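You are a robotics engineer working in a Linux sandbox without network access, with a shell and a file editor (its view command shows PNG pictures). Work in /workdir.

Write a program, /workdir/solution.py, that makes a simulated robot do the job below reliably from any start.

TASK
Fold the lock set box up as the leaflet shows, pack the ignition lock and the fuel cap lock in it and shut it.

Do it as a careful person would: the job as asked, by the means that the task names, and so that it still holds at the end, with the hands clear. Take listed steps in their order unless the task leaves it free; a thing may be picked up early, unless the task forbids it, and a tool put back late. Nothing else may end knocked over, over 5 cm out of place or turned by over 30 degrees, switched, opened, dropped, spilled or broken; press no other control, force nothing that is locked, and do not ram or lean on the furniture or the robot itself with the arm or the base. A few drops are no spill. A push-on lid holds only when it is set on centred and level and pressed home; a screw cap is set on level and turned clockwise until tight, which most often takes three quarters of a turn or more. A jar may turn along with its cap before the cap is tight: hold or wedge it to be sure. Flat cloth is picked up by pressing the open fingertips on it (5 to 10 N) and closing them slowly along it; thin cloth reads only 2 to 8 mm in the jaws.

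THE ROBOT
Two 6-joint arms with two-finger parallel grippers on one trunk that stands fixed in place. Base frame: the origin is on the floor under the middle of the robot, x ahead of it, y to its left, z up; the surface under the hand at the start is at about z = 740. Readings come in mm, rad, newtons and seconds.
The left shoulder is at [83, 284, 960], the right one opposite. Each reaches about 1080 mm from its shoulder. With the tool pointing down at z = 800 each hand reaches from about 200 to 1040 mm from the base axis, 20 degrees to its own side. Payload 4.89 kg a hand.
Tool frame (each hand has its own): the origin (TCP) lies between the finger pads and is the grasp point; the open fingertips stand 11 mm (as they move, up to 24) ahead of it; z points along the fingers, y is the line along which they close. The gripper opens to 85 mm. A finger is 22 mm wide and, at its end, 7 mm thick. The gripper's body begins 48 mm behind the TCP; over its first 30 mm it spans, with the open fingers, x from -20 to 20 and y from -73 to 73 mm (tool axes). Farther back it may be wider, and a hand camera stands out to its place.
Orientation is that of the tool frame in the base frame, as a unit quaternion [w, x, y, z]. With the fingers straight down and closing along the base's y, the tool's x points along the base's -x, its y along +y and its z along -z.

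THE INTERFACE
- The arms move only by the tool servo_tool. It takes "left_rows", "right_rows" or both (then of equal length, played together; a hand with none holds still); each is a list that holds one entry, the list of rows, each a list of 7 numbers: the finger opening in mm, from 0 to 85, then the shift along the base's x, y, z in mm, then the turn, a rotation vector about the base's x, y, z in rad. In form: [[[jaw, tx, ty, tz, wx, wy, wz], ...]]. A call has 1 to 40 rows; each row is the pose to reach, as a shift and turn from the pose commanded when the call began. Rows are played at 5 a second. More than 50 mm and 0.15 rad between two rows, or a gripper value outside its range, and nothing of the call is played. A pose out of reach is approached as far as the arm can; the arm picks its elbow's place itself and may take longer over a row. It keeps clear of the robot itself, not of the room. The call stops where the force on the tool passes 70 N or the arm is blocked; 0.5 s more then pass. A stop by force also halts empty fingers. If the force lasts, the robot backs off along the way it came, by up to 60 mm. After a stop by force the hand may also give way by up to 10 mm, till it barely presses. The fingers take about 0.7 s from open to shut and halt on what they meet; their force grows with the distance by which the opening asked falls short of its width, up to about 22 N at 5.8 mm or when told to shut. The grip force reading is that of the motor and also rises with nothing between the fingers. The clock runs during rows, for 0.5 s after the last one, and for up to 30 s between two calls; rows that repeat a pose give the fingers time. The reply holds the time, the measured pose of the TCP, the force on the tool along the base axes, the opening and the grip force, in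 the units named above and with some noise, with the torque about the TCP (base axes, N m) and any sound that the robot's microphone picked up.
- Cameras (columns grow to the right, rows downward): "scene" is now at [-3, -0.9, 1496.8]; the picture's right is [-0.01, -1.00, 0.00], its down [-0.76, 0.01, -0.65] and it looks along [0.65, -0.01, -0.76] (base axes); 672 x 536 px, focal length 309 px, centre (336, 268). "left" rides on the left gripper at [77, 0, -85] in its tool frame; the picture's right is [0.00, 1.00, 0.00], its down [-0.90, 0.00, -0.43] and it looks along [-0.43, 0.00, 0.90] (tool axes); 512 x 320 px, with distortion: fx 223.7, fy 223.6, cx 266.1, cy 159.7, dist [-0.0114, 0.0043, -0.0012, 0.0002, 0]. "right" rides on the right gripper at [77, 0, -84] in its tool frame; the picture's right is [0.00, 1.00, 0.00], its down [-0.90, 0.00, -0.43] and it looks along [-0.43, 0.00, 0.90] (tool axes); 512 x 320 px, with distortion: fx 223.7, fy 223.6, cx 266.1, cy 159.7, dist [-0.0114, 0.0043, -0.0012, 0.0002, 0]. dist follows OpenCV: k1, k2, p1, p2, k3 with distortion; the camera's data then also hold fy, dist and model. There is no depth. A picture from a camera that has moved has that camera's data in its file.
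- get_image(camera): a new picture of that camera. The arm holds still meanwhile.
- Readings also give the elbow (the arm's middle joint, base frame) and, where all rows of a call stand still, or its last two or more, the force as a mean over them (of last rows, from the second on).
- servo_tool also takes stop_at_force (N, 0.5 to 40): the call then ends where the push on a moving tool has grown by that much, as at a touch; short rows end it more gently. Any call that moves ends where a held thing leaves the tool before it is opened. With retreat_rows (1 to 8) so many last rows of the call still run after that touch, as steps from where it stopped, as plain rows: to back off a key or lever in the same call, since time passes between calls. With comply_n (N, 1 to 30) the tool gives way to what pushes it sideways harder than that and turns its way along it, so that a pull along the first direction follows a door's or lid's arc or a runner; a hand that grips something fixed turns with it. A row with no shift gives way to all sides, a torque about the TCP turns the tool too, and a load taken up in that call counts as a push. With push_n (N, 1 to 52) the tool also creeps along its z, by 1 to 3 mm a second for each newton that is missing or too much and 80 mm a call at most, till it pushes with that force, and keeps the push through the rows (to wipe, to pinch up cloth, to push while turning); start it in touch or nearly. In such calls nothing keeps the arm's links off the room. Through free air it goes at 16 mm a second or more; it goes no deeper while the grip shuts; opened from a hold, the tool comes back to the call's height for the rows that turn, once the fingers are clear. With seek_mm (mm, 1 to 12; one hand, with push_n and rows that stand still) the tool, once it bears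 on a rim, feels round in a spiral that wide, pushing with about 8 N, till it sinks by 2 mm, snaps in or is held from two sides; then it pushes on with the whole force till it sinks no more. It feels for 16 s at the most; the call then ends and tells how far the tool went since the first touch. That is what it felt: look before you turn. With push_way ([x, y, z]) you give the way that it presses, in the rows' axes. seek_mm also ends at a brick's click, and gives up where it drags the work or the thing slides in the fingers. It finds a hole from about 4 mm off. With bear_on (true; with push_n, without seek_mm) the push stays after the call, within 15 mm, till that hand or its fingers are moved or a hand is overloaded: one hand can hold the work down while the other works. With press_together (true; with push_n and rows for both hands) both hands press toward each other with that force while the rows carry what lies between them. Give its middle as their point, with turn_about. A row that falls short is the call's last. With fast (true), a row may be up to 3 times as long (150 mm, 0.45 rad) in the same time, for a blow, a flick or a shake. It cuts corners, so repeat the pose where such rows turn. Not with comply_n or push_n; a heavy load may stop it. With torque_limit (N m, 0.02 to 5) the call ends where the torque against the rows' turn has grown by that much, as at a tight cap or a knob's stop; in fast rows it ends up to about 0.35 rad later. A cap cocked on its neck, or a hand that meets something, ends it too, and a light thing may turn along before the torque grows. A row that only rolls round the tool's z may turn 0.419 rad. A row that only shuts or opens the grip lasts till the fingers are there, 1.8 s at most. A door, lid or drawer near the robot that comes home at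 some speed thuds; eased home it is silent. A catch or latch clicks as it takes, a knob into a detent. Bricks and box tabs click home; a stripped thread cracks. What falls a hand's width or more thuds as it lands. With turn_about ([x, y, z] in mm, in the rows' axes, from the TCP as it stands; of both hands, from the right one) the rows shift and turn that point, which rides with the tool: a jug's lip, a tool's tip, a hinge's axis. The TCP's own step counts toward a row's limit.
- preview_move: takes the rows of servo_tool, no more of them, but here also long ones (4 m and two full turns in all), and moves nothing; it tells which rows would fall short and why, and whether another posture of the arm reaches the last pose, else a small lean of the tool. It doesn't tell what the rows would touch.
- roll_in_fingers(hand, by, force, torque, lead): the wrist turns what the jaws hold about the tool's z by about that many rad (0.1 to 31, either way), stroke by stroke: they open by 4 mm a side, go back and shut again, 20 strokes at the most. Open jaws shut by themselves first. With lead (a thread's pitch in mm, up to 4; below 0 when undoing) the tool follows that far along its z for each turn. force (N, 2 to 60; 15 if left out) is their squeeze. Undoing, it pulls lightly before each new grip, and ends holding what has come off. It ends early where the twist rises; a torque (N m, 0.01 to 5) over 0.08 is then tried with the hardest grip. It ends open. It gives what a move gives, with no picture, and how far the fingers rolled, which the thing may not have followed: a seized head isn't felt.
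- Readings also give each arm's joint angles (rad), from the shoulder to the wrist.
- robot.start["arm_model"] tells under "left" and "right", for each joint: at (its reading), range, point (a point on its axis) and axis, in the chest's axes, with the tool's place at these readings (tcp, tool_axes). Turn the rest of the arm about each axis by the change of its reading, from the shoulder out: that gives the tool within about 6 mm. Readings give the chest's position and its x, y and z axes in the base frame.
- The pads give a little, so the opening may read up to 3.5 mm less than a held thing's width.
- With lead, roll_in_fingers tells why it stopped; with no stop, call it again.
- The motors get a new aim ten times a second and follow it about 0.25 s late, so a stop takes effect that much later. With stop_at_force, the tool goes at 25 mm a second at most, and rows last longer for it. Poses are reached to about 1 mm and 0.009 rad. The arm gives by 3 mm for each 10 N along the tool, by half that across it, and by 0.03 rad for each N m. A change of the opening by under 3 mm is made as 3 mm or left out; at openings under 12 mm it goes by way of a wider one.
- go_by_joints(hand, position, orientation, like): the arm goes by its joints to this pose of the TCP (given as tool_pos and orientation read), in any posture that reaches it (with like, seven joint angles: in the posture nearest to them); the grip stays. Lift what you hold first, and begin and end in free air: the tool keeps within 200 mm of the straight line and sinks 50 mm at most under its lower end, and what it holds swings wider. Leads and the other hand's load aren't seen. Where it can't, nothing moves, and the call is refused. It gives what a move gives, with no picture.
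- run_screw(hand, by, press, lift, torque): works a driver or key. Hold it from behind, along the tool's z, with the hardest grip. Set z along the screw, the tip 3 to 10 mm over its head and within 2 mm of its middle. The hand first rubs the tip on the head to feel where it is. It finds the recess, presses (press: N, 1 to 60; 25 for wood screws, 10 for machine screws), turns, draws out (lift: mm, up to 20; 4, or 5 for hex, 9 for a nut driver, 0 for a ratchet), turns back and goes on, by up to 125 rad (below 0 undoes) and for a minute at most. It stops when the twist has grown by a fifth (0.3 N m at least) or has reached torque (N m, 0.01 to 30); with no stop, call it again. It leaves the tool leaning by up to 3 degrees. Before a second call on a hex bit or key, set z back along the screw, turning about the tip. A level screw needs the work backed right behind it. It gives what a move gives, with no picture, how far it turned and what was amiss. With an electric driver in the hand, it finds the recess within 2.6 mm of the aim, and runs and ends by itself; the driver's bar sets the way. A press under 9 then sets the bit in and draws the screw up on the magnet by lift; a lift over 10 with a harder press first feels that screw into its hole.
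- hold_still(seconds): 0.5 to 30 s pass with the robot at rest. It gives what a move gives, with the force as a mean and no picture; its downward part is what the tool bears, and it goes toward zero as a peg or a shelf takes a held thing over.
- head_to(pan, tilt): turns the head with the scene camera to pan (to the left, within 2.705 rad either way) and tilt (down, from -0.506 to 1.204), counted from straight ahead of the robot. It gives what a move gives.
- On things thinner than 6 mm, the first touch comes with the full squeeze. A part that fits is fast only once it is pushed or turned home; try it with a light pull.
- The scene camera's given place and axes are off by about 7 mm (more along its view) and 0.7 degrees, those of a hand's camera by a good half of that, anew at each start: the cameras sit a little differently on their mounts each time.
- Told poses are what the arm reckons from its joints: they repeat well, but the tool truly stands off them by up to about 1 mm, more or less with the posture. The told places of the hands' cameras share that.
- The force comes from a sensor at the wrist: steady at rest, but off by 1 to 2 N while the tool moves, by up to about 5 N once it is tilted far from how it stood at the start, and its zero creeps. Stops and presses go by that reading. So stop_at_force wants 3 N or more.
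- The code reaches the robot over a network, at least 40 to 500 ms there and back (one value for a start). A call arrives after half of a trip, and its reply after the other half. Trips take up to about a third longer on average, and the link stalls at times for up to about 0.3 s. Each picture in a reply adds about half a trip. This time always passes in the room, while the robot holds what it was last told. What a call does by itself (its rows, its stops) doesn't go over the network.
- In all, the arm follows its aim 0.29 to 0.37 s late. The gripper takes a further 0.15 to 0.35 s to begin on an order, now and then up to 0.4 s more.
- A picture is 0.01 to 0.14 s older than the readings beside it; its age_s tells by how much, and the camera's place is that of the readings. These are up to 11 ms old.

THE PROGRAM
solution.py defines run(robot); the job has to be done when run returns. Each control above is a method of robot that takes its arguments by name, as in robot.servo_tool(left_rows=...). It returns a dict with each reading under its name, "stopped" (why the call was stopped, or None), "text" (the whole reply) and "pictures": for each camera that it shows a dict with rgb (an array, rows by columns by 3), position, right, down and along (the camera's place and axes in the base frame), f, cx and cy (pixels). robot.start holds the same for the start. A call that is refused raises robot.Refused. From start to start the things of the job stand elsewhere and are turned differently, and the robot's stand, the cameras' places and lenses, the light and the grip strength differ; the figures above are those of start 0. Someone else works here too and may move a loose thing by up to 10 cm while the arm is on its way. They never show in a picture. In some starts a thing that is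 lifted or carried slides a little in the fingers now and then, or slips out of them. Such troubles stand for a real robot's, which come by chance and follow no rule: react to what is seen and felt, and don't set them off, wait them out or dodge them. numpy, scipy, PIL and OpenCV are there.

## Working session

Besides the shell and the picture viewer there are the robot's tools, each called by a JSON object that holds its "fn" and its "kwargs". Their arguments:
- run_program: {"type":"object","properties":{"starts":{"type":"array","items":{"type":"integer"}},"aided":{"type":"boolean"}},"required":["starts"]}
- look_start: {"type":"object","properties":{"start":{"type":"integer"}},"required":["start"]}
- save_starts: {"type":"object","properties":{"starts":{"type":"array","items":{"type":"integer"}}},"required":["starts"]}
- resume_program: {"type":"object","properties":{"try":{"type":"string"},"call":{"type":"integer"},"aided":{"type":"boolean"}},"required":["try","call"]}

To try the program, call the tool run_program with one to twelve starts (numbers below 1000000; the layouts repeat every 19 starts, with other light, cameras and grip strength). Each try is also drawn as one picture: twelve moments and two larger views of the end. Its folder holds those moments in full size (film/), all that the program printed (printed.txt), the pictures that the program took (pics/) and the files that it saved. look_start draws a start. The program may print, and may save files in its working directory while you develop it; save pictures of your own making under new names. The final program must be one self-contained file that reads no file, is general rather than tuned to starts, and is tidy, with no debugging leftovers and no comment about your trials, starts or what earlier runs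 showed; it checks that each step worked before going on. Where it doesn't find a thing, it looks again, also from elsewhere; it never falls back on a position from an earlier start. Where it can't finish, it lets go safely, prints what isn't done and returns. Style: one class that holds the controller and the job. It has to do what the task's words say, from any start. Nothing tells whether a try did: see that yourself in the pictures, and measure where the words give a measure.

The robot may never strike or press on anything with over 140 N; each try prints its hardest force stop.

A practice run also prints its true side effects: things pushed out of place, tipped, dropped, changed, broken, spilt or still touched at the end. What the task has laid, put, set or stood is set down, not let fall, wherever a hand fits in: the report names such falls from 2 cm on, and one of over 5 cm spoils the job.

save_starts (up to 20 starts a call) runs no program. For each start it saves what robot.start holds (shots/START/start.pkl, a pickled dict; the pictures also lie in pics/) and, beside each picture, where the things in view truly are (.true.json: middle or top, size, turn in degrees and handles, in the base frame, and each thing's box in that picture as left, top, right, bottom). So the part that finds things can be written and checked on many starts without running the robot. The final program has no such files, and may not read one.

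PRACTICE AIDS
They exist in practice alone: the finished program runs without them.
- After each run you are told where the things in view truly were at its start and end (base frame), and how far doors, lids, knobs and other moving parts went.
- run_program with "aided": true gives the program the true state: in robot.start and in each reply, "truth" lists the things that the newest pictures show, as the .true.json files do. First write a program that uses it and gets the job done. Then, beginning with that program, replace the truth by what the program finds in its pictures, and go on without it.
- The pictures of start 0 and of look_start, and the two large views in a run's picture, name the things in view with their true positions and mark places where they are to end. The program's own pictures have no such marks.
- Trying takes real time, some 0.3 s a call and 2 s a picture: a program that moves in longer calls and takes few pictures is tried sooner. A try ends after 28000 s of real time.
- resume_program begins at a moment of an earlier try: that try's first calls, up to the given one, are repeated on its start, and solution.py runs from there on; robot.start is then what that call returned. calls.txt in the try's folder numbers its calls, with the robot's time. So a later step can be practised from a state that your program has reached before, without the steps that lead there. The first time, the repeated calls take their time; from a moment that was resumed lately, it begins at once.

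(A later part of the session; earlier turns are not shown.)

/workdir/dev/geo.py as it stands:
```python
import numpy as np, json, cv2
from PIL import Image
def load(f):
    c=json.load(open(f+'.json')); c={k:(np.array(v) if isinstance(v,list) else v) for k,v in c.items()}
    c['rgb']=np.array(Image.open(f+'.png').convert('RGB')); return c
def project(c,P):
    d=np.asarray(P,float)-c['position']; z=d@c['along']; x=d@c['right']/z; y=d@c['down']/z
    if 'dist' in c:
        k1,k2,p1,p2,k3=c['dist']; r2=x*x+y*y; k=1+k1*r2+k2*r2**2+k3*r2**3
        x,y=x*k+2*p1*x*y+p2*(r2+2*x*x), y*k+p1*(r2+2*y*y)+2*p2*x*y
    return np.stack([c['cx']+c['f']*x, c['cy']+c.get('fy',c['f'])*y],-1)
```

```bash
cd /workdir && cat src/7_*.py src/8_*.py; cat mk lg sl; cat dev/devlog.py dev/res.py dev/exp.py dev/h.py
```

```text
    # ------------------------------------------------------------------ handling the locks

    def see_lock(self, pic, near):
        """The lock nearest to a point that lies wholly in a hand's picture, clear of the fingers."""
        grid = np.stack(np.meshgrid(*[np.arange(-190, 190, 1.25)] * 2, indexing="ij"), -1) + near
        top, box, pixels = self.top_view(pic, grid, 17)
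        clear = (top.max(-1) > 0) & (pixels[..., 1] < 185) & (grid[..., 0] > self.table_edge + 5)
        labels = ndimage.label(ndimage.binary_opening(self.foreign(top, box) | ~clear, iterations=3))[0]
        whole = (labels > 0) & ~np.isin(labels, labels[~clear])
        found = []
        for blob in self.blobs(whole, grid):
            if 45 < blob["length"] < 135:
                blob["name"] = "ignition lock" if blob["length"] > 80 else "fuel cap lock"
                found.append(blob)
        return min(found, key=lambda blob: np.linalg.norm(blob["middle"] - near), default=None)

    def hand_for(self, point):
        return min(HANDS, key=lambda hand: np.linalg.norm(point - self.shoulders[hand]))

    def examine(self, hand, near):
        """Looks down on what lies near a point. Gives the lock that is there, if any."""
        lock = None
        for height in (260, 330, 260):
            seen = self.see_lock(self.look_from({hand: self.view_pose(hand, near, height, lean=8)})[0], near)
            lock = seen or lock
            if seen and np.linalg.norm(seen["middle"] - near) < 30:
                break
            near = seen["middle"] if seen else near
        return lock

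    def room_at(self, points, lock):
        """How far points are from the box, the furniture and all loose things but this lock."""
        room = self.on_map(self.floor_room, points)
        for blob in self.loose:
            if np.linalg.norm(blob["middle"] - lock["middle"]) > 35:
                room = np.minimum(room, np.linalg.norm(points - blob["middle"], axis=-1) - blob["length"] / 2)
        return room

    def carrying_pose(self, hand, point, height, matrix, lock, jaw=0):
        """The pose with the fingertips, were they shut on the lock, `height` over a point of the table."""
        tip = np.array([*point, TABLE_Z + height])
        return tip - matrix[:, 2] * finger_length(LOCKS[lock["name"]]["width"]), matrix, jaw

    def holds(self, hand, lock):
        return abs(self.opening(hand) - LOCKS[lock["name"]]["width"]) < 8

    def grasp(self, hand, lock):
        """Takes hold of a lock and lifts it a little. Gives the hand's axes, or None if it has not got it."""
        width, middle = LOCKS[lock["name"]]["width"], lock["middle"]
        if lock["name"] == "ignition lock":
            azimuth = 180 + wrap(lock["heading"], 180)
        else:
            azimuth = max((180, 150, 210, 120, 240, 90, 270), key=lambda a: min(25, self.room_at(
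                middle + np.outer([-1, 1], [-sin(a), cos(a)]) * (width / 2 + 18), lock).min()))
        matrix = self.reach_lean(hand, middle) @ tool(azimuth)

        def over(height, jaw):
            return self.carrying_pose(hand, middle, height, matrix, lock, jaw)

        self.go(hand, over(110, width + 24), over(45, width + 24), over(45, width + 24))
        if self.go(hand, over(9, width + 24), step=4, stop_at_force=6):
            self.go(hand, over(9, 0))
            self.wait(0.5)
            if self.holds(hand, lock) and self.go(hand, over(22, 0), step=6, holding=True) and self.holds(hand, lock):
                return matrix
            self.go(hand, over(9, 0), step=3, stop_at_force=5)
            self.shift(hand, jaw=width + 24)
        self.go(hand, over(110, width + 24))
        return None

    def carry(self, hand, lock, matrix, goal, spin):
        """Carries a lock to over the goal, turning it by `spin`, no higher than what is in the way asks for."""
        start = lock["middle"]
        share = np.linspace(0, 1, int(np.linalg.norm(goal - start) / 12) + 6)
        points = start + np.outer(share, goal - start)
        high = ndimage.binary_dilation(self.room_at(points, lock) < LOCKS[lock["name"]]["radius"] + 15, iterations=2)
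        heights = np.where(high, 72 if self.angles else 55, 22)
        poses = [self.carrying_pose(hand, point, height, turn(Z, spin * t) @ matrix, lock)
                 for point, height, t in zip(points, heights, share)]
        poses.insert(0, self.carrying_pose(hand, start, heights[0], matrix, lock))
        return self.go(hand, *poses, step=20, holding=True) and self.holds(hand, lock)

    def set_down(self, hand, lock, floor):
        """Lowers the lock until it touches and opens the fingers. False, and lifted again, if it lands too high."""
        height = self.tip(hand)[2]
        self.shift(hand, (0, 0, floor + 4 - height), step=3, stop_at_force=4.5, holding=True)
        if self.holds(hand, lock) and self.tip(hand)[2] > floor + 17:
            self.shift(hand, (0, 0, height - self.tip(hand)[2]), step=10, holding=True)
            return False
        self.shift(hand, jaw=LOCKS[lock["name"]]["width"] + 10)
        self.shift(hand, (0, 0, 95))
        return True

    def park(self, blob, room):
        """Moves a lock to the nearest free spot that is out of the blank's way."""
        hand = self.hand_for(blob["middle"])
        self.stand_aside()
        lock = self.examine(hand, blob["middle"])
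        if lock is None:
            return
        radius = LOCKS[lock["name"]]["radius"]
        reach = np.linalg.norm(MAP - self.shoulders[hand], axis=-1)
        spare = np.min([room - 45, self.room_at(MAP, lock) - 50, MAP[..., 0] - self.table_edge - 40, 860 - reach,
                        MAP[..., 1] * np.sign(self.shoulders[hand][1])], axis=0) - radius
        spot = MAP.reshape(-1, 2)[np.argmax(20 * np.minimum(spare, 0) - np.linalg.norm(MAP - lock["middle"], axis=-1))]
        matrix = self.grasp(hand, lock)
        if matrix is not None and self.carry(hand, lock, matrix, spot, 0):
            self.set_down(hand, lock, 0)

    def pack(self, name):
        for _ in range(4):
            self.survey_quietly()
            length = 2 * LOCKS[name]["radius"]
            for blob in sorted(self.loose, key=lambda blob: abs(blob["length"] - length)):
                hand = self.hand_for(blob["middle"])
                self.stand_aside()
                lock = self.examine(hand, blob["middle"])
                if lock and lock["name"] == name:
                    break
            else:
                continue
            matrix = self.grasp(hand, lock)
            if matrix is None:
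                continue
            self.picture(hand)
            azimuth = np.degrees(np.arctan2(matrix[1, 0], matrix[0, 0])) % 360
            wanted = self.box[2] + (LOCKS[name]["azimuth"] if self.mirror > 0 else 180 - LOCKS[name]["azimuth"])
            if self.carry(hand, lock, matrix, self.in_base(LOCKS[name]["place"], self.box), wanted % 360 - azimuth):
                self.picture(hand)
                if self.set_down(hand, lock, CARD):
                    return
        raise RuntimeError(f"the {name} could not be packed")

    def survey_quietly(self):
        self.stand_aside()
        self.map_table(self.picture("scene"))

    # ------------------------------------------------------------------ shutting the lid

    def raise_lid(self):
        """Lifts the lid by its flap, gets a finger under it and pushes it up and over the tray."""
        hand, holder, holding = self.lid_hand, self.front_hand, tool(180, 50, -90)
        flap = self.angles["flap"]
        self.go(holder, self.at((-91.5, -35, 110), holding), self.at((-91.5, -35, 60), holding))
        self.go(holder, self.at((-91.5, -35, 44), holding), step=3)

        def on_flap(a, jaw, out=22):
            b, z = 176 + out * cos(flap), out * sin(flap)
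            point = (0, 69 + b * cos(a) - z * sin(a), 1.5 + b * sin(a) + z * cos(a))
            return self.at(point, tool(180, flap - 90 + a, -90))[:2] + (jaw,)

        self.go(hand, on_flap(0, 28, 100), on_flap(0, 28))
        self.go(hand, on_flap(0, 0))
        self.go(hand, *[on_flap(a, 0) for a in range(4, 61, 4)])
        self.wait(3)
        self.go(hand, *[on_flap(a, 0) for a in range(56, 27, -4)])
        self.go(hand, on_flap(28, 36))
        self.go(hand, on_flap(28, 36, 70))

        def under(a):
            radius = 176 + a / 45
            return self.at((0, 69 + radius * cos(a), 1.5 + radius * sin(a)), tool(-90, np.clip(75 - a, 0, 52), 90),
                           edge=(11, 0, -25))

        low = tool(-90, 50, 90)
        self.go(hand, self.at((0, 310, 170), tool()), self.at((0, 310, 100), low), self.at((0, 280, 40), low))
        self.go(hand, under(14))
        self.go(hand, *[under(a) for a in range(18, 91, 3)])
        self.go(hand, *[self.at(self.lid_point(a, 104 + (a - 90) / 9), tool(-90), edge=(11, 0, 0))
                        for a in range(93, 136, 3)])
        self.go(holder, self.at((-91.5, -40, 60), holding), self.at((-91.5, -120, 90), holding),
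                self.at((-30, -260, 90), holding))

    @staticmethod
    def lid_point(angle, radius):
        """A point on the lid's outer face when the back wall stands and the lid has turned by `angle` in all."""
        return 0, 69 + radius * cos(angle) + 1.5 * sin(angle), 49.5 + radius * sin(angle) - 1.5 * cos(angle)

    def tuck_lid(self):
        """Lowers the lid while the other hand guides the flap in behind the front wall, and presses it home."""
        hand, guide = self.lid_hand, self.front_hand

        def on_lid(a):
            return self.at(self.lid_point(a, 95), tool(180, 20, 90))

        def on_flap(b, z):
            return self.at((0, b, z), tool(-90, 30, -90), edge=(-11, 0, 0))

        self.go(hand, on_lid(135))
        self.go(hand, *[on_lid(a) for a in range(138, 157, 3)])
        self.go(guide, on_flap(-150, 90), on_flap(-100, 84))
        self.go(guide, on_flap(-80, 84), on_flap(-70, 80), on_flap(-60, 76), on_flap(-52, 74), step=4)
        for a, b, z in ((159, -53, 68), (162, -55, 65), (165, -56, 65), (168, -58, 65)):
            self.move({hand: [on_lid(a)], guide: [on_flap(b, z)]}, step=3)
        self.go(guide, on_flap(-90, 70), on_flap(-120, 70))
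        self.go(hand, *[on_lid(a) for a in range(170, 183, 2)])
        self.wait(5)
        self.shift(hand, (0, 0, 20), step=4)
        self.shift(hand, (0, 0, 80))
        self.angles.update({"back": 90, "lid": 90, "flap": 88})

    def shut_lid(self):
        self.inspect()
        self.raise_lid()
        self.tuck_lid()
        self.inspect()

    # ------------------------------------------------------------------ the job

    def run(self):
        steps = [("laying the blank out", self.lay_out_blank),
                 ("folding the sides up", self.fold_sides),
                 ("folding the ears in", self.fold_ears),
                 ("locking the front wall", self.fold_front),
                 ("folding the lid's wings and flap up", self.fold_lid_flaps),
                 ("packing the ignition lock", lambda: self.pack("ignition lock")),
                 ("packing the fuel cap lock", lambda: self.pack("fuel cap lock")),
                 ("shutting the lid", self.shut_lid)]
        for k, (_, step) in enumerate(steps):
            try:
                step()
            except (RuntimeError, self.robot.Refused) as trouble:
                print(f"Stopped because {trouble}. Not done: " + ", ".join(name for name, _ in steps[k:]) + ".")
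                break
        else:
            print("The box is folded, both locks are in it and its lid is shut.")
        self.stand_aside()


def run(robot):
    LockSetPacker(robot).run()
#!/bin/bash
cd /workdir; if [ "$1" = final ]; then cat src/[0-9]*.py > solution.py; else cat src/[0-9]*.py dev/devlog.py $1 > solution.py; fi; python3 -m py_compile solution.py && wc -l solution.py
#!/bin/bash
# lg [pattern-to-drop] : newest run's log
d=$(ls -d /workdir/runs/* | tail -1); echo $d; sed -E "s/ (${1:-XX})=-?[0-9]+//g" $d/log.txt | cut -c1-200
#!/bin/bash
# sl run from-pattern count [drop]
grep -A${3:-30} -m1 -E "$2" /workdir/runs/$1/log.txt | sed -E "s/ (${4:-Lf|Rf|Lb|Rb|Ls|Rs})=-?[0-9]+//g; s/press_tabs_home/pth/; s/<fold_[a-z_]*//" | cut -c1-190


# ---- development only
import json, sys, traceback
np.set_printoptions(precision=1,suppress=True,linewidth=200)
LOG=open('log.txt','w')
def log(*a): print(*a,file=LOG); LOG.flush()
SHORT={'left side':'Ls','right side':'Rs','left front ear':'Lf','right front ear':'Rf','left back ear':'Lb','right back ear':'Rb','front wall':'F','wall top':'T','inner wall':'I','back wall':'B','lid':'Lid','left lid wing':'Lw','right lid wing':'Rw','lid flap':'Fl'}
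REF={'left side':(-91.5,0),'right side':(91.5,0),'front wall':(0,-69.1),'back wall':(0,69.1),'lid':(0,117),'lid flap':(0,245.2),'left lid wing':(-86.9,181.3),'right lid wing':(86.9,181.3),'wall top':(0,-117)}
class Dev(LockSetPacker):
    n=0; truth={}; shots=[]
    def true_box(s):
        t=s.truth; b=t.get('lock set box')
        if not b: return None
        now=lambda k: abs(t.get('lock set box '+k,{}).get('now',9))<1
        A=[(0,0)];Q=[b['centre'][:2]]
        for k,v in REF.items():
            if 'lock set box '+k not in t or (k=='wall top' and not now('front wall')) or ('lid' in k and not now('back wall')) or ('lid ' in k and not now('lid')): continue
            A.append(v);Q.append(t['lock set box '+k]['pivot'][:2])
        A=np.array(A,float)@[1,1j];Q=np.array(Q)@[1,1j]
        a=np.angle(np.sum((Q-Q.mean())*np.conj(A-A.mean()))) if len(A)>2 else np.radians(b['yaw'])
        c=Q.mean()-A.mean()*np.exp(1j*a); return np.array([c.real,c.imag,np.degrees(a)])
    def call(s,name,**kw):
        r=LockSetPacker.call(s,name,**kw); s.n+=1
        if r.get('truth'): s.truth={t['name']:t for t in r['truth']}
        f=sys._getframe(1); st=[]
        while f:
            if f.f_code.co_name not in('call','go','move','shift','<listcomp>','<lambda>','run','wait','both','wrapped','picture') and f.f_globals is globals(): st.append(f'{f.f_code.co_name}:{f.f_lineno}' if not st else f.f_code.co_name)
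            f=f.f_back
        o=f"{s.n} {'<'.join(st[:2])}"
        tb=s.true_box(); ang={SHORT[k[13:]]:v['now'] for k,v in s.truth.items() if 'now' in v}
        if name=='get_image':
            o+=' PIC '+kw['camera']
            s.shots.append(dict(n=s.n,cam=kw['camera'],where=st,box=list(s.box),true=None if tb is None else list(tb),ang=ang,angles=dict(s.angles),mirror=s.mirror,mount=list(s.mounts[kw['camera']]),rise=s.rise.get(kw['camera'],0),edge=s.table_edge,locks={k:v for k,v in s.truth.items() if k in LOCKS},tool=None if kw['camera']=='scene' else [np.array(x).tolist() for x in s.measured(kw['camera'])]))
            json.dump(s.shots,open('shots.json','w'))
        elif name!='head_to':
            for h,l in((s.lid_hand,'L'),(s.front_hand,'F')):
                if s.tip(h)[2]<125: o+=f" {l}{s.tip(h).round(1)}f{s.force(h).round(0).astype(int)}w{s.opening(h):.0f}"
        if tb is not None:
            d=(tb-s.box)[:2]@s.box_axes(s.box)[0][:2,:2]; o+=f" box({d[0]:.1f},{d[1]:.1f},{wrap(tb[2]-s.box[2]):.1f})"+(f"t{s.truth['lock set box']['tilt']}" if s.truth['lock set box']['tilt'] else '')
        o+=' '+' '.join(f"{k}={v:.0f}" for k,v in sorted(ang.items()) if abs(v)>.7)
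        if r.get('stopped'): o+=' STOP '+r['stopped'][:110]
        for l in r['text'].split('\n'):
            if any(w in l for w in('heard','short')): o+=' | '+l[:150]
        log(re.sub(r'\[ +','[',re.sub(r' +',' ',o))); return r
def _wrap(name):
    fn=getattr(LockSetPacker,name)
    def wrapped(s,*a,**k):
        r=fn(s,*a,**k)
        def short(x):
            if isinstance(x,dict): return {k:short(v) for k,v in x.items()} if 'rgb' not in x else 'pic'
            if isinstance(x,(list,tuple)): return [short(v) for v in (x if len(x)<8 else x[-1:])]
            if isinstance(x,np.ndarray): return x.round(1).tolist() if x.size<7 else '.'
            return round(float(x),2) if isinstance(x,(float,np.floating)) else x
        log('   #',name,short(r), short(s.loose) if name=='map_table' else short(s.rise) if name=='feel_table' else short(s.mounts) if name=='calibrate' else '',s.table_edge if name=='map_table' else ''); return r
    setattr(Dev,name,wrapped)
for _n in ('fit_box','plan_slide','see_lock','map_table','feel_table','calibrate','pry','measure_angle','measure_angles','in_hand','lid_state','locks_inside'):
    if hasattr(LockSetPacker,_n): _wrap(_n)
def run(robot):
    d=Dev(robot)
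    try: d.run()
    except Exception: log(traceback.format_exc()); print(traceback.format_exc()[-600:])
    log('time',d.reply['time'])


def resumed(robot,angles=None,shots=None):
    s=Dev(robot); s.angles=dict(angles or {})
    for h in HANDS:
        if s.aim[h][2]<4: s.aim[h]=s.aim[h][:2]+(0,)
    s.picture('scene'); s.box=s.true_box(); s.choose_way_round(); s.calibrated=True
    return s
def run(robot):
    s=resumed(robot); hand,holder=s.front_hand,s.lid_hand
    s.go(hand, s.at((40, -65.5, 18), tool(),7)); s.wait(1)
    def press(z): return s.at((-55, -65.5, z), tool(180, 35, 180), edge=(11, 0, 0))
    s.go(holder, s.at((-55, 60, 100), tool(180, 35, 180)), press(75), press(58))
    for z in range(49, 20, -3):
        s.go(holder, press(z), step=2)
        if s.sounds.count("click") >= 2: break
    s.shift(hand, jaw=20)
    for k in range(4): s.shift(holder,(0,0,-3),step=2)
    s.wait(5)
    s.go(holder, press(75), s.at((-55, 100, 100), tool(180, 35, 180)))
    s.shift(hand, jaw=30); s.wait(2); s.wait(20)
import sys,glob,json,time,os; sys.path.insert(0,'/workdir/dev')
from geo import load
from PIL import Image
src=''.join(open(f).read() for f in sorted(glob.glob('/workdir/src/[0-9]*.py')))
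exec(compile(src,'solution','exec'))
np.set_printoptions(precision=2,suppress=True,linewidth=200)
def mk(m=1):
    s=LockSetPacker.__new__(LockSetPacker); s.build_model(); s.mirror=m; s.angles={}; s.calibrated=False; s.shoulders={'left':np.array([60,420.]),'right':np.array([60,-420.])}
    s.mounts={k:np.zeros(6) for k in('left','right','scene')}; return s
def pic(f):
    f=f[:-4] if f.endswith('.png') else f
    p=load(f); p['name']=f.split('_')[-1]; return p
def draw(s,p,pose,names=None,k=2,angles=None):
    im=cv2.resize(p['rgb'],None,fx=k,fy=k,interpolation=cv2.INTER_CUBIC); fr=s.panel_frames(pose,s.angles if angles is None else angles)
    P,_=s.edge_points(fr,s.camera_frame(p)[1],names or list(s.panels))
    for q in s.project(p,P): cv2.circle(im,tuple(np.int32((q+.5)*k-.5+.5)),1,(255,0,0),-1)
    return im
def grid(ims,cols,out='/workdir/v/a.png'):
    h=max(i.shape[0] for i in ims); w=max(i.shape[1] for i in ims)
    ims=[np.pad(i,((0,h-i.shape[0]),(0,w-i.shape[1]),(0,0))) for i in ims]
    while len(ims)%cols: ims.append(ims[0]*0)
    Image.fromarray(np.uint8(np.vstack([np.hstack(ims[i:i+cols]) for i in range(0,len(ims),cols)]))).save(out)
```

```bash
cd /workdir && ls runs | tail -12; ls runs/032_start4; ./sl 032_start4 "press_tabs_home" 30; echo; ./sl 032_start16 "press_tabs_home" 30
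```

```text
028_start16
028_start18
028_start3
028_start8
029_start0
029_start4
030_start0
031_start4
032_start1
032_start16
032_start4
032_start9
calls.txt
film
film.png
log.txt
pics
printed.txt
shots.json
solution.py
137 pth:825 L[-44. -64.9 90.6]f[2 0 0]w0 F[40.4 -65.1 16. ]f[-1 0 1]w10 box(-0.3,0.5,0.0) F=90 I=121 T=57
138 pth:828 L[-43.7 -64.8 72.1]f[2 0 0]w0 F[40.3 -65. 16. ]f[-1 0 0]w10 box(-0.3,0.5,0.0) F=90 I=121 T=57
139 pth:830 L[-43.9 -64.7 64.9]f[2 0 0]w0 F[40.4 -65. 15.9]f[-1 0 0]w10 box(-0.3,0.5,0.0) F=90 I=120 T=58
140 pth:830 L[-43.7 -64.7 61.7]f[1 0 0]w0 F[40.4 -65.1 15.9]f[0 0 0]w10 box(-0.3,0.5,0.0) F=90 I=120 T=58
141 pth:830 L[-43.6 -64.8 60.2]f[1 1 3]w0 F[40.4 -65.1 15.9]f[0 -1 -1]w10 box(-0.3,0.5,0.0) F=90 I=120 T=58
142 pth:830 L[-43.7 -65. 60. ]f[1 1 7]w0 F[40.4 -65.2 15.9]f[0 -1 0]w10 box(-0.3,0.5,0.0) F=90 I=120 T=59
143 pth:830 L[-43.6 -65.1 59.8]f[0 3 13]w0 F[40.4 -65.3 15.9]f[1 -2 0]w9 box(-0.4,0.5,-0.1) F=90 I=119 T=60
144 pth:830 L[-43.5 -65.2 59.7]f[0 4 19]w0 F[40.4 -65.4 15.8]f[1 -2 0]w9 box(-0.4,0.5,-0.1)t1 F=90 I=119 T=61
145 pth:830 L[-43.9 -64.7 58.7]f[0 4 23]w0 F[40.4 -65.3 15.8]f[1 -2 0]w9 box(-0.4,0.5,-0.1) F=90 I=110 T=70
146 pth:830 L[-43.7 -64.9 57.6]f[-1 6 26]w0 F[40.4 -65.4 15.8]f[1 -3 -1]w10 box(-0.3,0.6,-0.2) F=90 I=100 T=81 | heard: click, click
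147 pth:834 L[-43.6 -64.9 57.7]f[-1 6 31]w0 F[40.4 -65.4 15.8]f[1 -3 0]w10 box(-0.5,0.5,-0.3) F=90 I=100 T=81
148 pth:835 L[-43.6 -65.2 57.6]f[-1 6 31]w0 F[40.5 -65.4 15.8]f[2 -3 0]w10 box(-0.6,0.5,-0.4) F=90 I=99 T=81
149 pth:836 L[-43.9 -65. 90.8]f[1 0 -1]w0 F[40.4 -64.9 16. ]f[-1 0 0]w10 box(-0.6,0.7,-0.4) F=90 I=99 T=81
150 pth:841 L[-52.8 99.7 109.6]f[2 -1 -1]w0 F[40.4 -64.9 15.9]f[0 0 0]w10 box(-0.4,1.3,-0.1) F=90 I=99 T=81
151 fold_front:811 L[-52.7 99.4 109.4]f[1 -1 -1]w0 F[40.4 -64.9 16.8]f[0 0 0]w30 box(-0.4,0.6,-0.1) F=90 I=99 T=80
152 fold_front:812 L[-52.7 99.4 109.4]f[1 -1 0]w0 F[40.1 -64.8 97. ]f[0 0 -1]w30 box(-0.4,0.6,-0.1) F=90 I=99 T=80
153 look_from:238<look_at_box box(-0.3,0.5,-0.1) F=90 I=99 T=80
154 look_from:239<look_at_box PIC left box(-0.3,0.5,-0.1) F=90 I=99 T=80
155 look_from:239<look_at_box PIC right box(-0.3,0.5,-0.1) F=90 I=99 T=80
   # fit_box [[613.6, 85.8, 179.8], 0.73]  
156 fold_lid_flaps:847 box(-1.8,0.8,0.3) F=90 I=99 T=80
157 hold_down:686 F[0.3 158. 12.3]f[-1 -2 1]w0 box(-1.8,0.9,0.3) F=90 I=99 T=80
158 hold_down:688 F[0.6 158. 3.8]f[-9 -4 30]w0 box(-1.8,0.9,0.3) F=90 I=99 T=80
159 hold_down:692 F[0.6 157.9 3.9]f[0 1 27]w0 box(-1.8,0.9,0.3) F=90 I=99 T=80
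160 pry:707 L[-143.5 204.5 19. ]f[0 0 1]w0 F[0.6 157.9 3.9]f[0 1 28]w0 box(-1.8,0.9,0.3) F=90 I=99 T=80
161 pry:709 L[-132. 204.5 9.3]f[0 0 1]w0 F[0.6 157.9 3.9]f[0 1 27]w0 box(-1.8,0.9,0.3) F=90 I=99 T=80
162 pry:715 L[-127.6 204.3 9.1]f[0 0 1]w0 F[0.6 157.9 3.9]f[0 1 27]w0 box(-1.8,0.9,0.3) F=90 I=99 T=80
163 pry:715 L[-124.2 204.4 9.5]f[0 0 1]w0 F[0.6 157.9 3.9]f[0 1 28]w0 box(-1.8,0.9,0.3) F=90 I=99 T=80
164 pry:715 L[-119.9 204.4 8.9]f[0 -1 1]w0 F[0.6 157.9 3.9]f[0 0 27]w0 box(-1.8,0.9,0.3) F=90 I=99 T=80
165 pry:715 L[-116.3 204.1 9.7]f[0 0 1]w0 F[0.6 157.9 3.9]f[0 1 27]w0 box(-1.8,0.9,0.3) F=90 I=99 T=80
166 pry:718 L[-95.5 204.4 46. ]f[0 0 1]w0 F[0.6 157.9 3.9]f[0 1 27]w0 box(-1.8,0.9,0.3) F=90 I=99 T=80

152 pth:825 L[-43.8 -65.2 91. ]f[-1 -1 0]w0 F[40.9 -65.7 16.1]f[0 0 1]w9 box(1.2,0.2,-0.2) F=90 I=120 T=59
153 pth:828 L[-43.3 -64.2 71.7]f[-1 -1 0]w0 F[40.9 -65.6 16. ]f[0 0 1]w9 box(1.0,0.2,-0.2) F=90 I=120 T=59
154 pth:830 L[-43.2 -64.5 64.6]f[-1 -1 0]w0 F[40.9 -65.7 16. ]f[0 0 1]w9 box(1.2,0.2,-0.2) F=90 I=120 T=59
155 pth:830 L[-43.6 -64.4 61.9]f[-1 0 0]w0 F[40.9 -65.6 16. ]f[0 0 1]w9 box(1.2,0.2,-0.2) F=90 I=120 T=59
156 pth:830 L[-43.4 -64.5 60.1]f[-1 -1 3]w0 F[40.9 -65.7 16. ]f[1 0 1]w9 box(1.2,0.2,-0.2) F=90 I=120 T=60
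157 pth:830 L[-43.4 -64.7 59.9]f[-2 0 8]w0 F[40.9 -65.7 16. ]f[1 0 1]w9 box(1.2,0.2,-0.2) F=90 I=120 T=60
158 pth:830 L[-43.4 -64.9 59.7]f[-3 1 14]w0 F[40.9 -65.7 16. ]f[1 -1 0]w9 box(1.0,0.2,-0.2) F=90 I=120 T=60
159 pth:830 L[-43.6 -65.3 59.5]f[-4 2 20]w0 F[40.9 -65.8 16. ]f[2 -1 0]w9 box(1.0,0.2,-0.2)t1 F=90 I=119 T=60
160 pth:830 L[-43.6 -65.5 59.4]f[-4 3 26]w0 F[40.9 -65.8 15.9]f[2 -2 0]w9 box(1.0,0.2,-0.2)t1 F=90 I=119 T=61
161 pth:830 L[-43.6 -65.6 59.4]f[-5 4 33]w0 F[41. -65.9 15.9]f[3 -3 0]w9 box(1.1,0.1,-0.1)t1 F=90 I=118 T=61
162 pth:830 L[-43.6 -65.4 59.1]f[-5 3 36]w0 F[41. -65.8 15.9]f[2 -2 1]w9 box(1.0,0.1,-0.1)t1 F=90 I=116 T=64
163 pth:830 L[-43.2 -65. 57.5]f[-5 5 41]w0 F[41. -65.9 15.9]f[3 -3 1]w10 box(1.0,0.1,-0.1)t1 B=-1 F=90 I=100 T=80 | heard: click, click
164 pth:834 L[-43.1 -65. 57.6]f[-5 5 33]w0 F[41. -65.9 15.9]f[3 -2 1]w10 box(1.0,0.0,0.0)t1 B=-1 F=90 I=100 T=80
165 pth:835 L[-43.3 -65.2 57.6]f[-5 5 33]w0 F[41. -65.9 15.9]f[4 -2 0]w10 box(1.0,0.0,0.0)t1 B=-1 F=90 I=100 T=80
166 pth:836 L[-43.5 -65.1 90.3]f[-1 0 0]w0 F[40.2 -65.7 16.1]f[0 0 0]w10 box(0.0,0.1,-0.1) F=90 I=100 T=80
167 pth:841 L[-52.6 99.9 109.3]f[-2 -1 0]w0 F[40.2 -65.7 16.1]f[1 0 0]w10 box(0.1,0.0,-0.2) F=90 I=100 T=80
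168 fold_front:811 L[-52.7 99.6 109.3]f[-2 -1 0]w0 F[40.2 -65.8 16.9]f[0 1 0]w30 box(0.1,-0.2,-0.1) F=90 I=100 T=79
169 fold_front:812 L[-52.7 99.6 109.3]f[-2 0 0]w0 F[40.5 -65.9 96.6]f[1 1 0]w30 box(0.1,-0.2,-0.1) F=90 I=100 T=79
170 look_from:238<look_at_box box(0.1,-0.2,-0.1) F=90 I=100 T=79
171 look_from:239<look_at_box PIC left box(0.1,-0.2,-0.1) F=90 I=100 T=79
172 look_from:239<look_at_box PIC right box(0.1,-0.2,-0.1) F=90 I=100 T=79
   # fit_box [[564.6, -26.4, 0.0], 0.72]  
173 fold_lid_flaps:847 box(-0.9,1.0,-0.4) F=90 I=100 T=79
174 hold_down:686 F[0.6 156.3 12.3]f[1 0 1]w0 box(-0.9,0.9,-0.4) F=90 I=100 T=79
175 hold_down:688 F[0.8 156.5 3.8]f[-6 -2 30]w0 box(-0.7,1.2,-0.4) F=90 I=100 T=79
176 hold_down:692 F[0.8 156.5 3.9]f[0 1 29]w0 box(-0.7,1.2,-0.4) F=90 I=100 T=79
177 pry:707 L[-143.9 204.4 19.1]f[-1 0 0]w0 F[0.8 156.5 3.9]f[0 2 29]w0 box(-0.7,1.2,-0.4) F=90 I=100 T=79
178 pry:709 L[-131.6 204.2 9. ]f[-1 0 1]w0 F[0.8 156.4 3.9]f[0 1 29]w0 box(-0.7,1.2,-0.4) F=90 I=100 T=79
179 pry:715 L[-128.1 204.4 9.1]f[-1 0 0]w0 F[0.8 156.4 3.9]f[0 1 29]w0 box(-0.7,1.2,-0.4) F=90 I=100 T=79
180 pry:715 L[-123.7 204.4 9.5]f[-2 0 0]w0 F[0.8 156.4 3.9]f[0 1 28]w0 box(-0.7,1.2,-0.4) F=90 I=100 T=79
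181 pry:715 L[-119.9 204.3 9.3]f[-1 0 0]w0 F[0.8 156.4 3.9]f[0 1 29]w0 box(-0.7,1.2,-0.4) F=90 I=100 T=79
```

```bash
cd /workdir && sed -n 130,150p runs/032_start4/calls.txt | cut -c1-400; tail -5 runs/032_start9/log.txt | cut -c1-250
```

```text
130 313.9 s servo_tool
131 318.1 s servo_tool
132 319.1 s servo_tool
133 321.2 s servo_tool
134 322.8 s servo_tool
135 324.5 s servo_tool
136 326.1 s hold_still
137 329.1 s servo_tool
138 330.0 s servo_tool
139 331.6 s servo_tool
140 332.7 s servo_tool
141 333.8 s servo_tool
142 335.0 s servo_tool
143 336.1 s servo_tool
144 337.3 s servo_tool
145 338.4 s servo_tool
146 339.6 s servo_tool
147 340.7 s servo_tool
148 344.4 s hold_still
149 346.1 s servo_tool
150 347.9 s servo_tool
251 look_from:239<look_at_box PIC left box(0.1,1.8,0.6) B=29 F=89 Fl=45 I=84 Lb=84 Lf=90 Lid=33 Ls=90 Lw=95 Rs=90 Rw=94 T=95
252 look_from:239<look_at_box PIC right box(0.1,1.8,0.6) B=29 F=89 Fl=45 I=84 Lf=90 Lid=33 Ls=90 Lw=95 Rf=90 Rs=90 Rw=94 T=95
   # fit_box [[708.4, 70.0, -178.6], 0.63]  
253 stand_aside:225 box(-0.5,2.0,-0.4) 
time 644.4
```

```bash
cd /workdir && sed -n '/^112 /,/^138 /p' runs/032_start4/log.txt | sed -E "s/ (Lf|Rf|Lb|Rb|Ls|Rs)=-?[0-9]+//g" | cut -c1-260; echo;  sed -n '/^130 /,/^153 /p' runs/032_start16/log.txt | sed -E "s/ (Lf|Rf|Lb|Rb|Ls|Rs)=-?[0-9]+//g" | cut -c1-260
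```

```text
112 hold_down:692<fold_front L[-0.1 -92.7 5. ]f[0 -3 22]w0 F[-0.6 -200. 119.6]f[0 0 0]w0 box(-0.1,0.6,-0.1)
113 pry:707<fold_front L[-0.1 -92.6 5. ]f[0 -2 22]w0 F[0.3 -188.9 9.5]f[0 0 0]w0 box(-0.1,0.6,-0.1)
114 pry:709<fold_front L[-0.1 -92.6 5. ]f[0 -2 22]w0 F[0.3 -179.8 0. ]f[0 -10 2]w0 box(-0.1,0.6,-0.1)
115 pry:715<fold_front L[0. -91.7 4.9]f[-1 1 22]w0 F[0. -178.9 0. ]f[0 -13 2]w0 box(-0.1,1.6,-0.1)
116 pry:715<fold_front L[0. -91.6 4.9]f[-1 1 22]w0 F[0. -178.8 0. ]f[0 -13 2]w0 box(-0.1,1.6,-0.1)
117 pry:715<fold_front L[-0.2 -90.9 4.9]f[-1 2 22]w0 F[0.2 -178.2 -0.1]f[0 -15 2]w0 box(-0.1,2.5,-0.2)
118 pry:718<fold_front L[-0. -90.4 4.9]f[-1 3 22]w0 F[0.1 -150.4 44.3]f[-2 -8 10]w0 box(-0.0,2.7,0.0) I=53 T=14
119 pry:719<fold_front L[-0. -90.5 4.9]f[-2 3 23]w0 F[-0.2 -192.1 11.2]f[0 0 0]w0 box(-0.0,2.7,0.0) I=23 T=3
   # pry [0.0, -118.4]  
120 fold_front:787 L[-0. -90.5 4.9]f[-2 3 23]w0 F[0.5 -209.7 13.7]f[0 -1 0]w0 box(-0.0,2.6,-0.0) I=23 T=3
121 let_go:754<fold_front L[0.4 -48.6 109.5]f[0 -1 -1]w0 F[0.5 -210.4 13.7]f[-1 -1 0]w0 box(-0.1,3.0,-0.1) I=23 T=3
122 hold_down:686<fold_front L[0. 45.3 14.9]f[0 -1 0]w0 F[0.3 -210.1 13.8]f[-1 0 0]w0 box(-0.1,3.0,-0.1) I=23 T=3
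123 hold_down:688<fold_front L[-0.1 44.9 4.8]f[-6 -1 23]w0 F[0.1 -210.3 14.2]f[0 -1 0]w0 box(-0.0,2.6,0.0) I=23 T=3
124 hold_down:692<fold_front L[-0.1 45. 4.9]f[0 -2 22]w0 F[0.1 -210.3 14.1]f[-1 -1 0]w0 box(0.1,2.6,0.1) I=23 T=3
125 fold_front:792 L[-0.1 45. 4.9]f[0 -2 22]w0 F[-0.2 -200.1 13.9]f[0 -2 0]w0 box(0.1,2.6,0.1) I=23 T=3
126 fold_front:793 L[-0.1 45. 4.9]f[0 -2 22]w0 F[-0. -69.3 80.5]f[-1 -3 1]w0 box(0.0,2.6,0.1) F=74 I=40 T=12
127 fold_front:794 L[-0.1 45. 4.9]f[0 -2 22]w0 F[-0.3 -47.8 74.5]f[0 -3 3]w0 box(0.0,2.6,0.1) F=89 I=42 T=13
128 fold_front:795 L[-0.1 45. 4.9]f[0 -1 22]w0 F[-0.5 -150.2 84.4]f[0 -1 0]w0 box(0.1,2.8,0.0) F=42 I=24 T=5
129 fold_front:803 L[-0.1 45. 4.9]f[0 -2 22]w0 F[40.2 -176.6 70. ]f[-1 -1 0]w56 box(0.1,2.8,0.0) F=42 I=24 T=5
130 fold_front:804 L[-0.1 45. 4.9]f[-1 -1 23]w0 F[40.2 -76.4 68.5]f[0 -3 0]w56 box(0.1,2.8,0.0) F=89 I=34 T=10
131 fold_front:805 L[-0.1 45. 4.9]f[2 -3 20]w0 F[39.8 -47.5 46.5]f[-8 12 38]w41 box(0.0,2.6,0.1) F=91 I=89 T=10
132 fold_front:806 L[0.3 45.2 5.3]f[-1 -1 2]w0 F[40.2 -53.9 31.5]f[0 -4 6]w26 box(0.1,3.1,0.1) F=91 I=118 T=19 STOP stopped in row 1 (left hand): the held thing left the tool; the commanded pose is now the measured one
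133 fold_front:806 L[0.3 45.1 5.3]f[0 -2 2]w0 F[40.4 -59.4 20.6]f[-1 4 8]w19 box(0.2,1.5,0.0) F=90 I=124 T=36
134 let_go:754<fold_front L[2.5 60.4 119.5]f[0 -1 -1]w0 F[40.6 -60.4 19.1]f[0 1 5]w18 box(0.2,0.6,0.1) F=90 I=123 T=38
135 fold_front:808 L[2.7 60.2 119.5]f[0 -1 -1]w0 F[40.4 -64.9 16.6]f[0 -2 2]w13 box(0.0,-1.1,0.1) F=90 I=124 T=49
136 fold_front:809 L[2.7 60.2 119.5]f[0 -1 -1]w0 F[40.2 -64.9 16.3]f[0 -1 2]w11 box(-0.4,-0.4,0.1) F=90 I=122 T=54
137 press_tabs_home:825<fold_front L[-44. -64.9 90.6]f[2 0 0]w0 F[40.4 -65.1 16. ]f[-1 0 1]w10 box(-0.3,0.5,0.0) F=90 I=121 T=57
138 press_tabs_home:828<fold_front L[-43.7 -64.8 72.1]f[2 0 0]w0 F[40.3 -65. 16. ]f[-1 0 0]w10 box(-0.3,0.5,0.0) F=90 I=121 T=57

130 pry:707<fold_front L[0.5 -92. 4.6]f[0 1 26]w0 F[-0.8 -189.3 10. ]f[1 1 1]w0 box(1.0,1.1,-0.1)
131 pry:709<fold_front L[0.5 -92. 4.6]f[0 1 25]w0 F[-0.7 -179.6 0.5]f[1 -6 2]w0 box(1.0,1.1,-0.1)
132 pry:715<fold_front L[0.5 -91.1 4.8]f[0 3 25]w0 F[-0.6 -178.7 0.5]f[0 -15 2]w0 box(1.0,1.6,-0.0)
133 pry:718<fold_front L[0.5 -90.7 4.6]f[0 4 25]w0 F[-0.5 -151.3 44.4]f[-1 -8 9]w0 box(1.0,2.2,-0.0) I=54 T=13
134 pry:719<fold_front L[0.6 -90.7 4.6]f[0 4 25]w0 F[-0.5 -192.5 11.8]f[0 1 0]w0 box(1.0,2.1,-0.1) I=23 T=1
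   # pry [0.0, -118.9]  
135 fold_front:787 L[0.5 -90.8 4.6]f[0 4 25]w0 F[-0.6 -210.4 14.5]f[1 1 1]w0 box(1.0,2.1,-0.1) I=23 T=1
136 let_go:754<fold_front L[1. -49. 109.6]f[0 0 -1]w0 F[-0.3 -210.3 14.1]f[1 1 1]w0 box(1.0,2.2,-0.0) I=23 T=1
137 hold_down:686<fold_front L[0.4 45.2 13.6]f[0 1 0]w0 F[-0.3 -210.4 14.1]f[1 1 1]w0 box(1.0,2.2,-0.0) I=23 T=1
138 hold_down:688<fold_front L[0.1 45.1 4.8]f[-5 1 25]w0 F[-0.7 -210.5 14.4]f[1 1 1]w0 box(1.0,2.1,-0.1) I=23 T=1
139 hold_down:692<fold_front L[0.1 45. 4.8]f[1 0 24]w0 F[-0.6 -210.5 14.4]f[1 1 1]w0 box(1.0,2.1,-0.1) I=23 T=1
140 fold_front:792 L[0.1 45. 4.8]f[1 0 24]w0 F[-0.8 -200.2 14.7]f[0 0 1]w0 box(1.0,2.1,-0.1) I=23 T=1
141 fold_front:793 L[0.1 45. 4.8]f[1 0 24]w0 F[-1. -69.5 81.1]f[0 -2 2]w0 box(1.0,2.0,-0.1) F=76 I=39 T=10
142 fold_front:794 L[0.1 45. 4.8]f[1 0 24]w0 F[-0.8 -48.2 75.7]f[1 -1 3]w0 box(1.0,2.0,-0.1) F=90 I=42 T=10
143 fold_front:795 L[0.1 45. 4.8]f[0 0 24]w0 F[-0.7 -149.8 84.6]f[0 1 2]w0 box(1.0,2.0,-0.1) F=43 I=24 T=3
144 fold_front:803 L[0.1 45. 4.8]f[1 0 24]w0 F[39.2 -177.3 71.2]f[-1 0 1]w56 box(1.0,2.0,-0.1) F=43 I=24 T=3
145 fold_front:804 L[0.1 45. 4.8]f[1 0 24]w0 F[38.9 -77.1 69. ]f[1 -2 1]w56 box(1.0,2.0,-0.1) F=90 I=34 T=8
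146 fold_front:805 L[0.7 45.2 5.5]f[-1 0 3]w0 F[39.3 -52.8 37. ]f[1 1 3]w33 box(1.2,2.1,0.0) F=90 I=112 T=16 STOP stopped in row 17 (right hand): the held thing left the tool; the commanded pose is now the measured one
147 fold_front:805 L[0.6 45.2 5.4]f[1 0 2]w0 F[41.2 -54. 28.8]f[-1 1 9]w33 box(1.2,2.1,0.0) F=90 I=117 T=16
148 fold_front:806 L[0.3 45.1 5.4]f[1 -1 2]w0 F[41.4 -58.2 25.6]f[-1 11 18]w23 box(1.8,0.8,0.0) F=90 I=120 T=29
149 let_go:754<fold_front L[3.4 59.7 119.3]f[0 0 -1]w0 F[41.1 -63.7 17.5]f[0 -2 4]w18 box(1.1,-2.8,-0.2) F=90 I=125 T=37
150 fold_front:808 L[3.4 59.7 119.4]f[0 0 -1]w0 F[41.1 -66.1 17.1]f[1 -1 3]w11 box(1.1,-1.8,-0.2) F=91 I=124 T=51
151 fold_front:809 L[3.4 59.7 119.3]f[0 0 -1]w0 F[40.9 -65.8 16.1]f[0 -1 2]w9 box(1.0,0.1,-0.3) F=91 I=121 T=58
152 press_tabs_home:825<fold_front L[-43.8 -65.2 91. ]f[-1 -1 0]w0 F[40.9 -65.7 16.1]f[0 0 1]w9 box(1.2,0.2,-0.2) F=90 I=120 T=59
153 press_tabs_home:828<fold_front L[-43.3 -64.2 71.7]f[-1 -1 0]w0 F[40.9 -65.6 16. ]f[0 0 1]w9 box(1.0,0.2,-0.2) F=90 I=120 T=59
```

```bash
cd /workdir && sed -n '/raise_lid/,$p' runs/032_start9/log.txt | sed -E "s/ (Lf|Rf|Lb|Rb|Ls|Rs)=-?[0-9]+//g" | cut -c1-220; cat runs/032_start9/printed.txt
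```

```text
223 raise_lid:1002<shut_lid F[-91.3 -35.1 60.2]f[-3 0 2]w0 box(-0.8,4.9,0.3) F=89 Fl=51 I=97 Lw=95 Rw=94 T=82
224 raise_lid:1003<shut_lid F[-90.8 -34.9 53.6]f[-5 0 26]w0 box(-0.8,4.9,0.3) F=90 Fl=51 I=97 Lw=95 Rw=94 T=82
225 raise_lid:1010<shut_lid L[-1.2 258.8 19.5]f[0 4 0]w28 F[-90.7 -34.9 53.6]f[-5 1 26]w0 box(-0.8,4.9,0.3) F=90 Fl=51 I=97 Lw=95 Rw=94 T=82
226 raise_lid:1011<shut_lid L[-1. 260.5 18.9]f[0 6 0]w3 F[-90.7 -35. 53.6]f[-4 0 26]w0 box(-0.8,4.9,0.3) B=1 F=90 Fl=51 I=97 Lid=1 Lw=95 Rw=94 T=82
227 raise_lid:1012<shut_lid F[-90.3 -35.2 53.7]f[-4 1 26]w0 box(-0.8,5.0,0.3) B=55 F=90 Fl=46 I=97 Lid=10 Lw=95 Rw=94 T=82
228 raise_lid:1013<shut_lid F[-90.2 -35.2 53.6]f[-3 0 26]w0 box(-0.6,5.0,0.3) B=55 F=90 Fl=46 I=97 Lid=10 Lw=95 Rw=94 T=82
229 raise_lid:1014<shut_lid L[-0.4 228.7 107.2]f[1 2 1]w3 F[-90.2 -35.3 53.7]f[-3 -2 25]w0 box(-0.6,4.8,0.5) B=29 F=90 Fl=49 I=97 Lid=2 Lw=95 Rw=94 T=82
230 raise_lid:1015<shut_lid L[-0.7 229.1 108.1]f[0 0 0]w36 F[-90.2 -35.4 53.7]f[-3 -1 26]w0 box(-0.8,5.0,0.3) B=24 F=90 Fl=49 I=97 Lw=95 Rw=94 T=82
231 raise_lid:1016<shut_lid F[-90.2 -35.4 53.7]f[-3 -1 25]w0 box(-0.8,5.0,0.3) B=24 F=90 Fl=49 I=97 Lw=95 Rw=94 T=82
232 raise_lid:1024<shut_lid L[-1. 280.1 39.7]f[0 6 1]w0 F[-90.2 -35.4 53.7]f[-3 0 26]w0 box(-0.8,5.0,0.3) B=24 F=90 Fl=49 I=97 Lw=95 Rw=94 T=82
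233 raise_lid:1025<shut_lid L[-0.7 227.2 19.9]f[0 6 1]w0 F[-90.2 -35.4 53.7]f[-3 0 26]w0 box(-0.8,5.0,0.3) B=24 F=90 Fl=49 I=97 Lw=95 Rw=94 T=82
234 raise_lid:1026<shut_lid F[-90.2 -35.5 53.7]f[-3 -1 26]w0 box(-0.8,5.0,0.3) B=86 F=90 Fl=49 I=97 Lid=9 Lw=95 Rw=94 T=82
235 raise_lid:1027<shut_lid F[-90.2 -35.5 53.7]f[-3 -1 25]w0 box(-0.6,4.4,0.5) B=90 F=90 Fl=49 I=97 Lid=46 Lw=95 Rw=94 T=82
236 raise_lid:1029<shut_lid F[-30.4 -259.9 90. ]f[-3 0 2]w0 box(-0.8,4.0,0.3) B=90 F=90 Fl=49 I=97 Lid=46 Lw=95 Rw=94 T=82
237 tuck_lid:1047<shut_lid L[-0.3 2.8 117.9]f[0 2 1]w0 F[-30.4 -259.7 89.9]f[-3 0 1]w0 box(-0.8,4.0,0.3) B=90 F=90 Fl=49 I=97 Lid=47 Lw=95 Rw=94 T=82
238 tuck_lid:1048<shut_lid L[-0.1 -16.9 90. ]f[0 3 2]w0 F[-30.4 -259.7 89.9]f[-3 0 2]w0 box(-0.8,4.0,0.3) B=90 F=90 Fl=49 I=97 Lid=66 Lw=95 Rw=94 T=82
239 tuck_lid:1049<shut_lid L[-0.2 -17. 89.9]f[0 2 2]w0 F[-0.2 -110.2 78.1]f[-2 -1 1]w0 box(-0.8,4.0,0.3) B=90 F=90 Fl=49 I=97 Lid=66 Lw=95 Rw=94 T=82
240 tuck_lid:1050<shut_lid L[-0.1 -16.7 90.1]f[0 4 2]w0 F[-0.3 -62.6 68.7]f[-2 -4 1]w0 box(-0.8,4.0,0.3) B=85 F=90 Fl=88 I=97 Lid=73 Lw=95 Rw=94 T=82
241 tuck_lid:1052<shut_lid L[-0.4 -18.7 85.2]f[0 3 2]w0 F[-0.4 -63.4 62.4]f[-2 -3 2]w0 box(-0.8,5.0,0.3) B=85 F=90 Fl=88 I=97 Lid=75 Lw=95 Rw=94 T=82
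242 tuck_lid:1052<shut_lid L[-0.2 -20. 82.8]f[-2 6 6]w0 F[-0.5 -64.8 59.7]f[-2 -1 2]w0 box(-0.8,5.0,0.3) B=86 F=89 Fl=86 I=97 Lid=76 Lw=95 Rw=94 T=82
243 tuck_lid:1052<shut_lid L[-0. -20.5 82.6]f[-4 9 15]w0 F[-0.3 -65.6 59.6]f[-2 -1 1]w0 box(-0.8,5.0,0.3) B=86 F=89 Fl=86 I=97 Lid=76 Lw=95 Rw=94 T=82
244 tuck_lid:1052<shut_lid L[0.5 -21.3 82.5]f[-6 11 24]w0 F[-0.9 -67.3 59.4]f[-2 0 1]w0 box(-0.6,4.0,0.3) B=86 F=89 Fl=86 I=97 Lid=76 Lw=95 Rw=94 T=82
245 tuck_lid:1053<shut_lid L[0.6 -21.2 82.4]f[-4 10 23]w0 F[0.3 -128.9 64.4]f[-2 0 1]w0 box(-0.6,4.0,0.3) B=86 F=89 Fl=85 I=97 Lid=76 Lw=95 Rw=94 T=82
246 tuck_lid:1054<shut_lid L[0.7 -21.9 80.8]f[-15 21 64]w0 F[-0.7 -128.7 65.3]f[-2 -1 1]w0 box(0.2,4.0,0.3) B=86 F=89 Fl=86 I=84 Lid=77 Lw=95 Rw=94 T=95
247 tuck_lid:1055<shut_lid L[1.3 -22.4 80.6]f[-14 20 64]w0 F[-0.5 -128.6 65.2]f[-2 -1 2]w0 box(0.5,3.0,0.3) B=86 F=89 Fl=86 I=84 Lid=77 Lw=95 Rw=94 T=95
248 tuck_lid:1056<shut_lid L[1.4 -22.6 80.9]f[-2 12 27]w0 F[0. -128.8 64.6]f[-2 -1 2]w0 box(0.7,2.8,0.6) B=86 F=89 Fl=86 I=84 Lid=77 Lw=95 Rw=94 T=95
249 tuck_lid:1057<shut_lid F[0.5 -128.9 63.9]f[-2 -1 1]w0 box(-0.1,1.6,0.6) B=72 F=89 Fl=52 I=84 Lid=58 Lw=95 Rw=94 T=95
250 look_from:238<look_at_box box(0.1,1.8,0.6) B=29 F=89 Fl=45 I=84 Lid=33 Lw=95 Rw=94 T=95
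251 look_from:239<look_at_box PIC left box(0.1,1.8,0.6) B=29 F=89 Fl=45 I=84 Lid=33 Lw=95 Rw=94 T=95
252 look_from:239<look_at_box PIC right box(0.1,1.8,0.6) B=29 F=89 Fl=45 I=84 Lid=33 Lw=95 Rw=94 T=95
   # fit_box [[708.4, 70.0, -178.6], 0.63]  
253 stand_aside:225 box(-0.5,2.0,-0.4) 
time 644.4
The box is folded, both locks are in it and its lid is shut.
```

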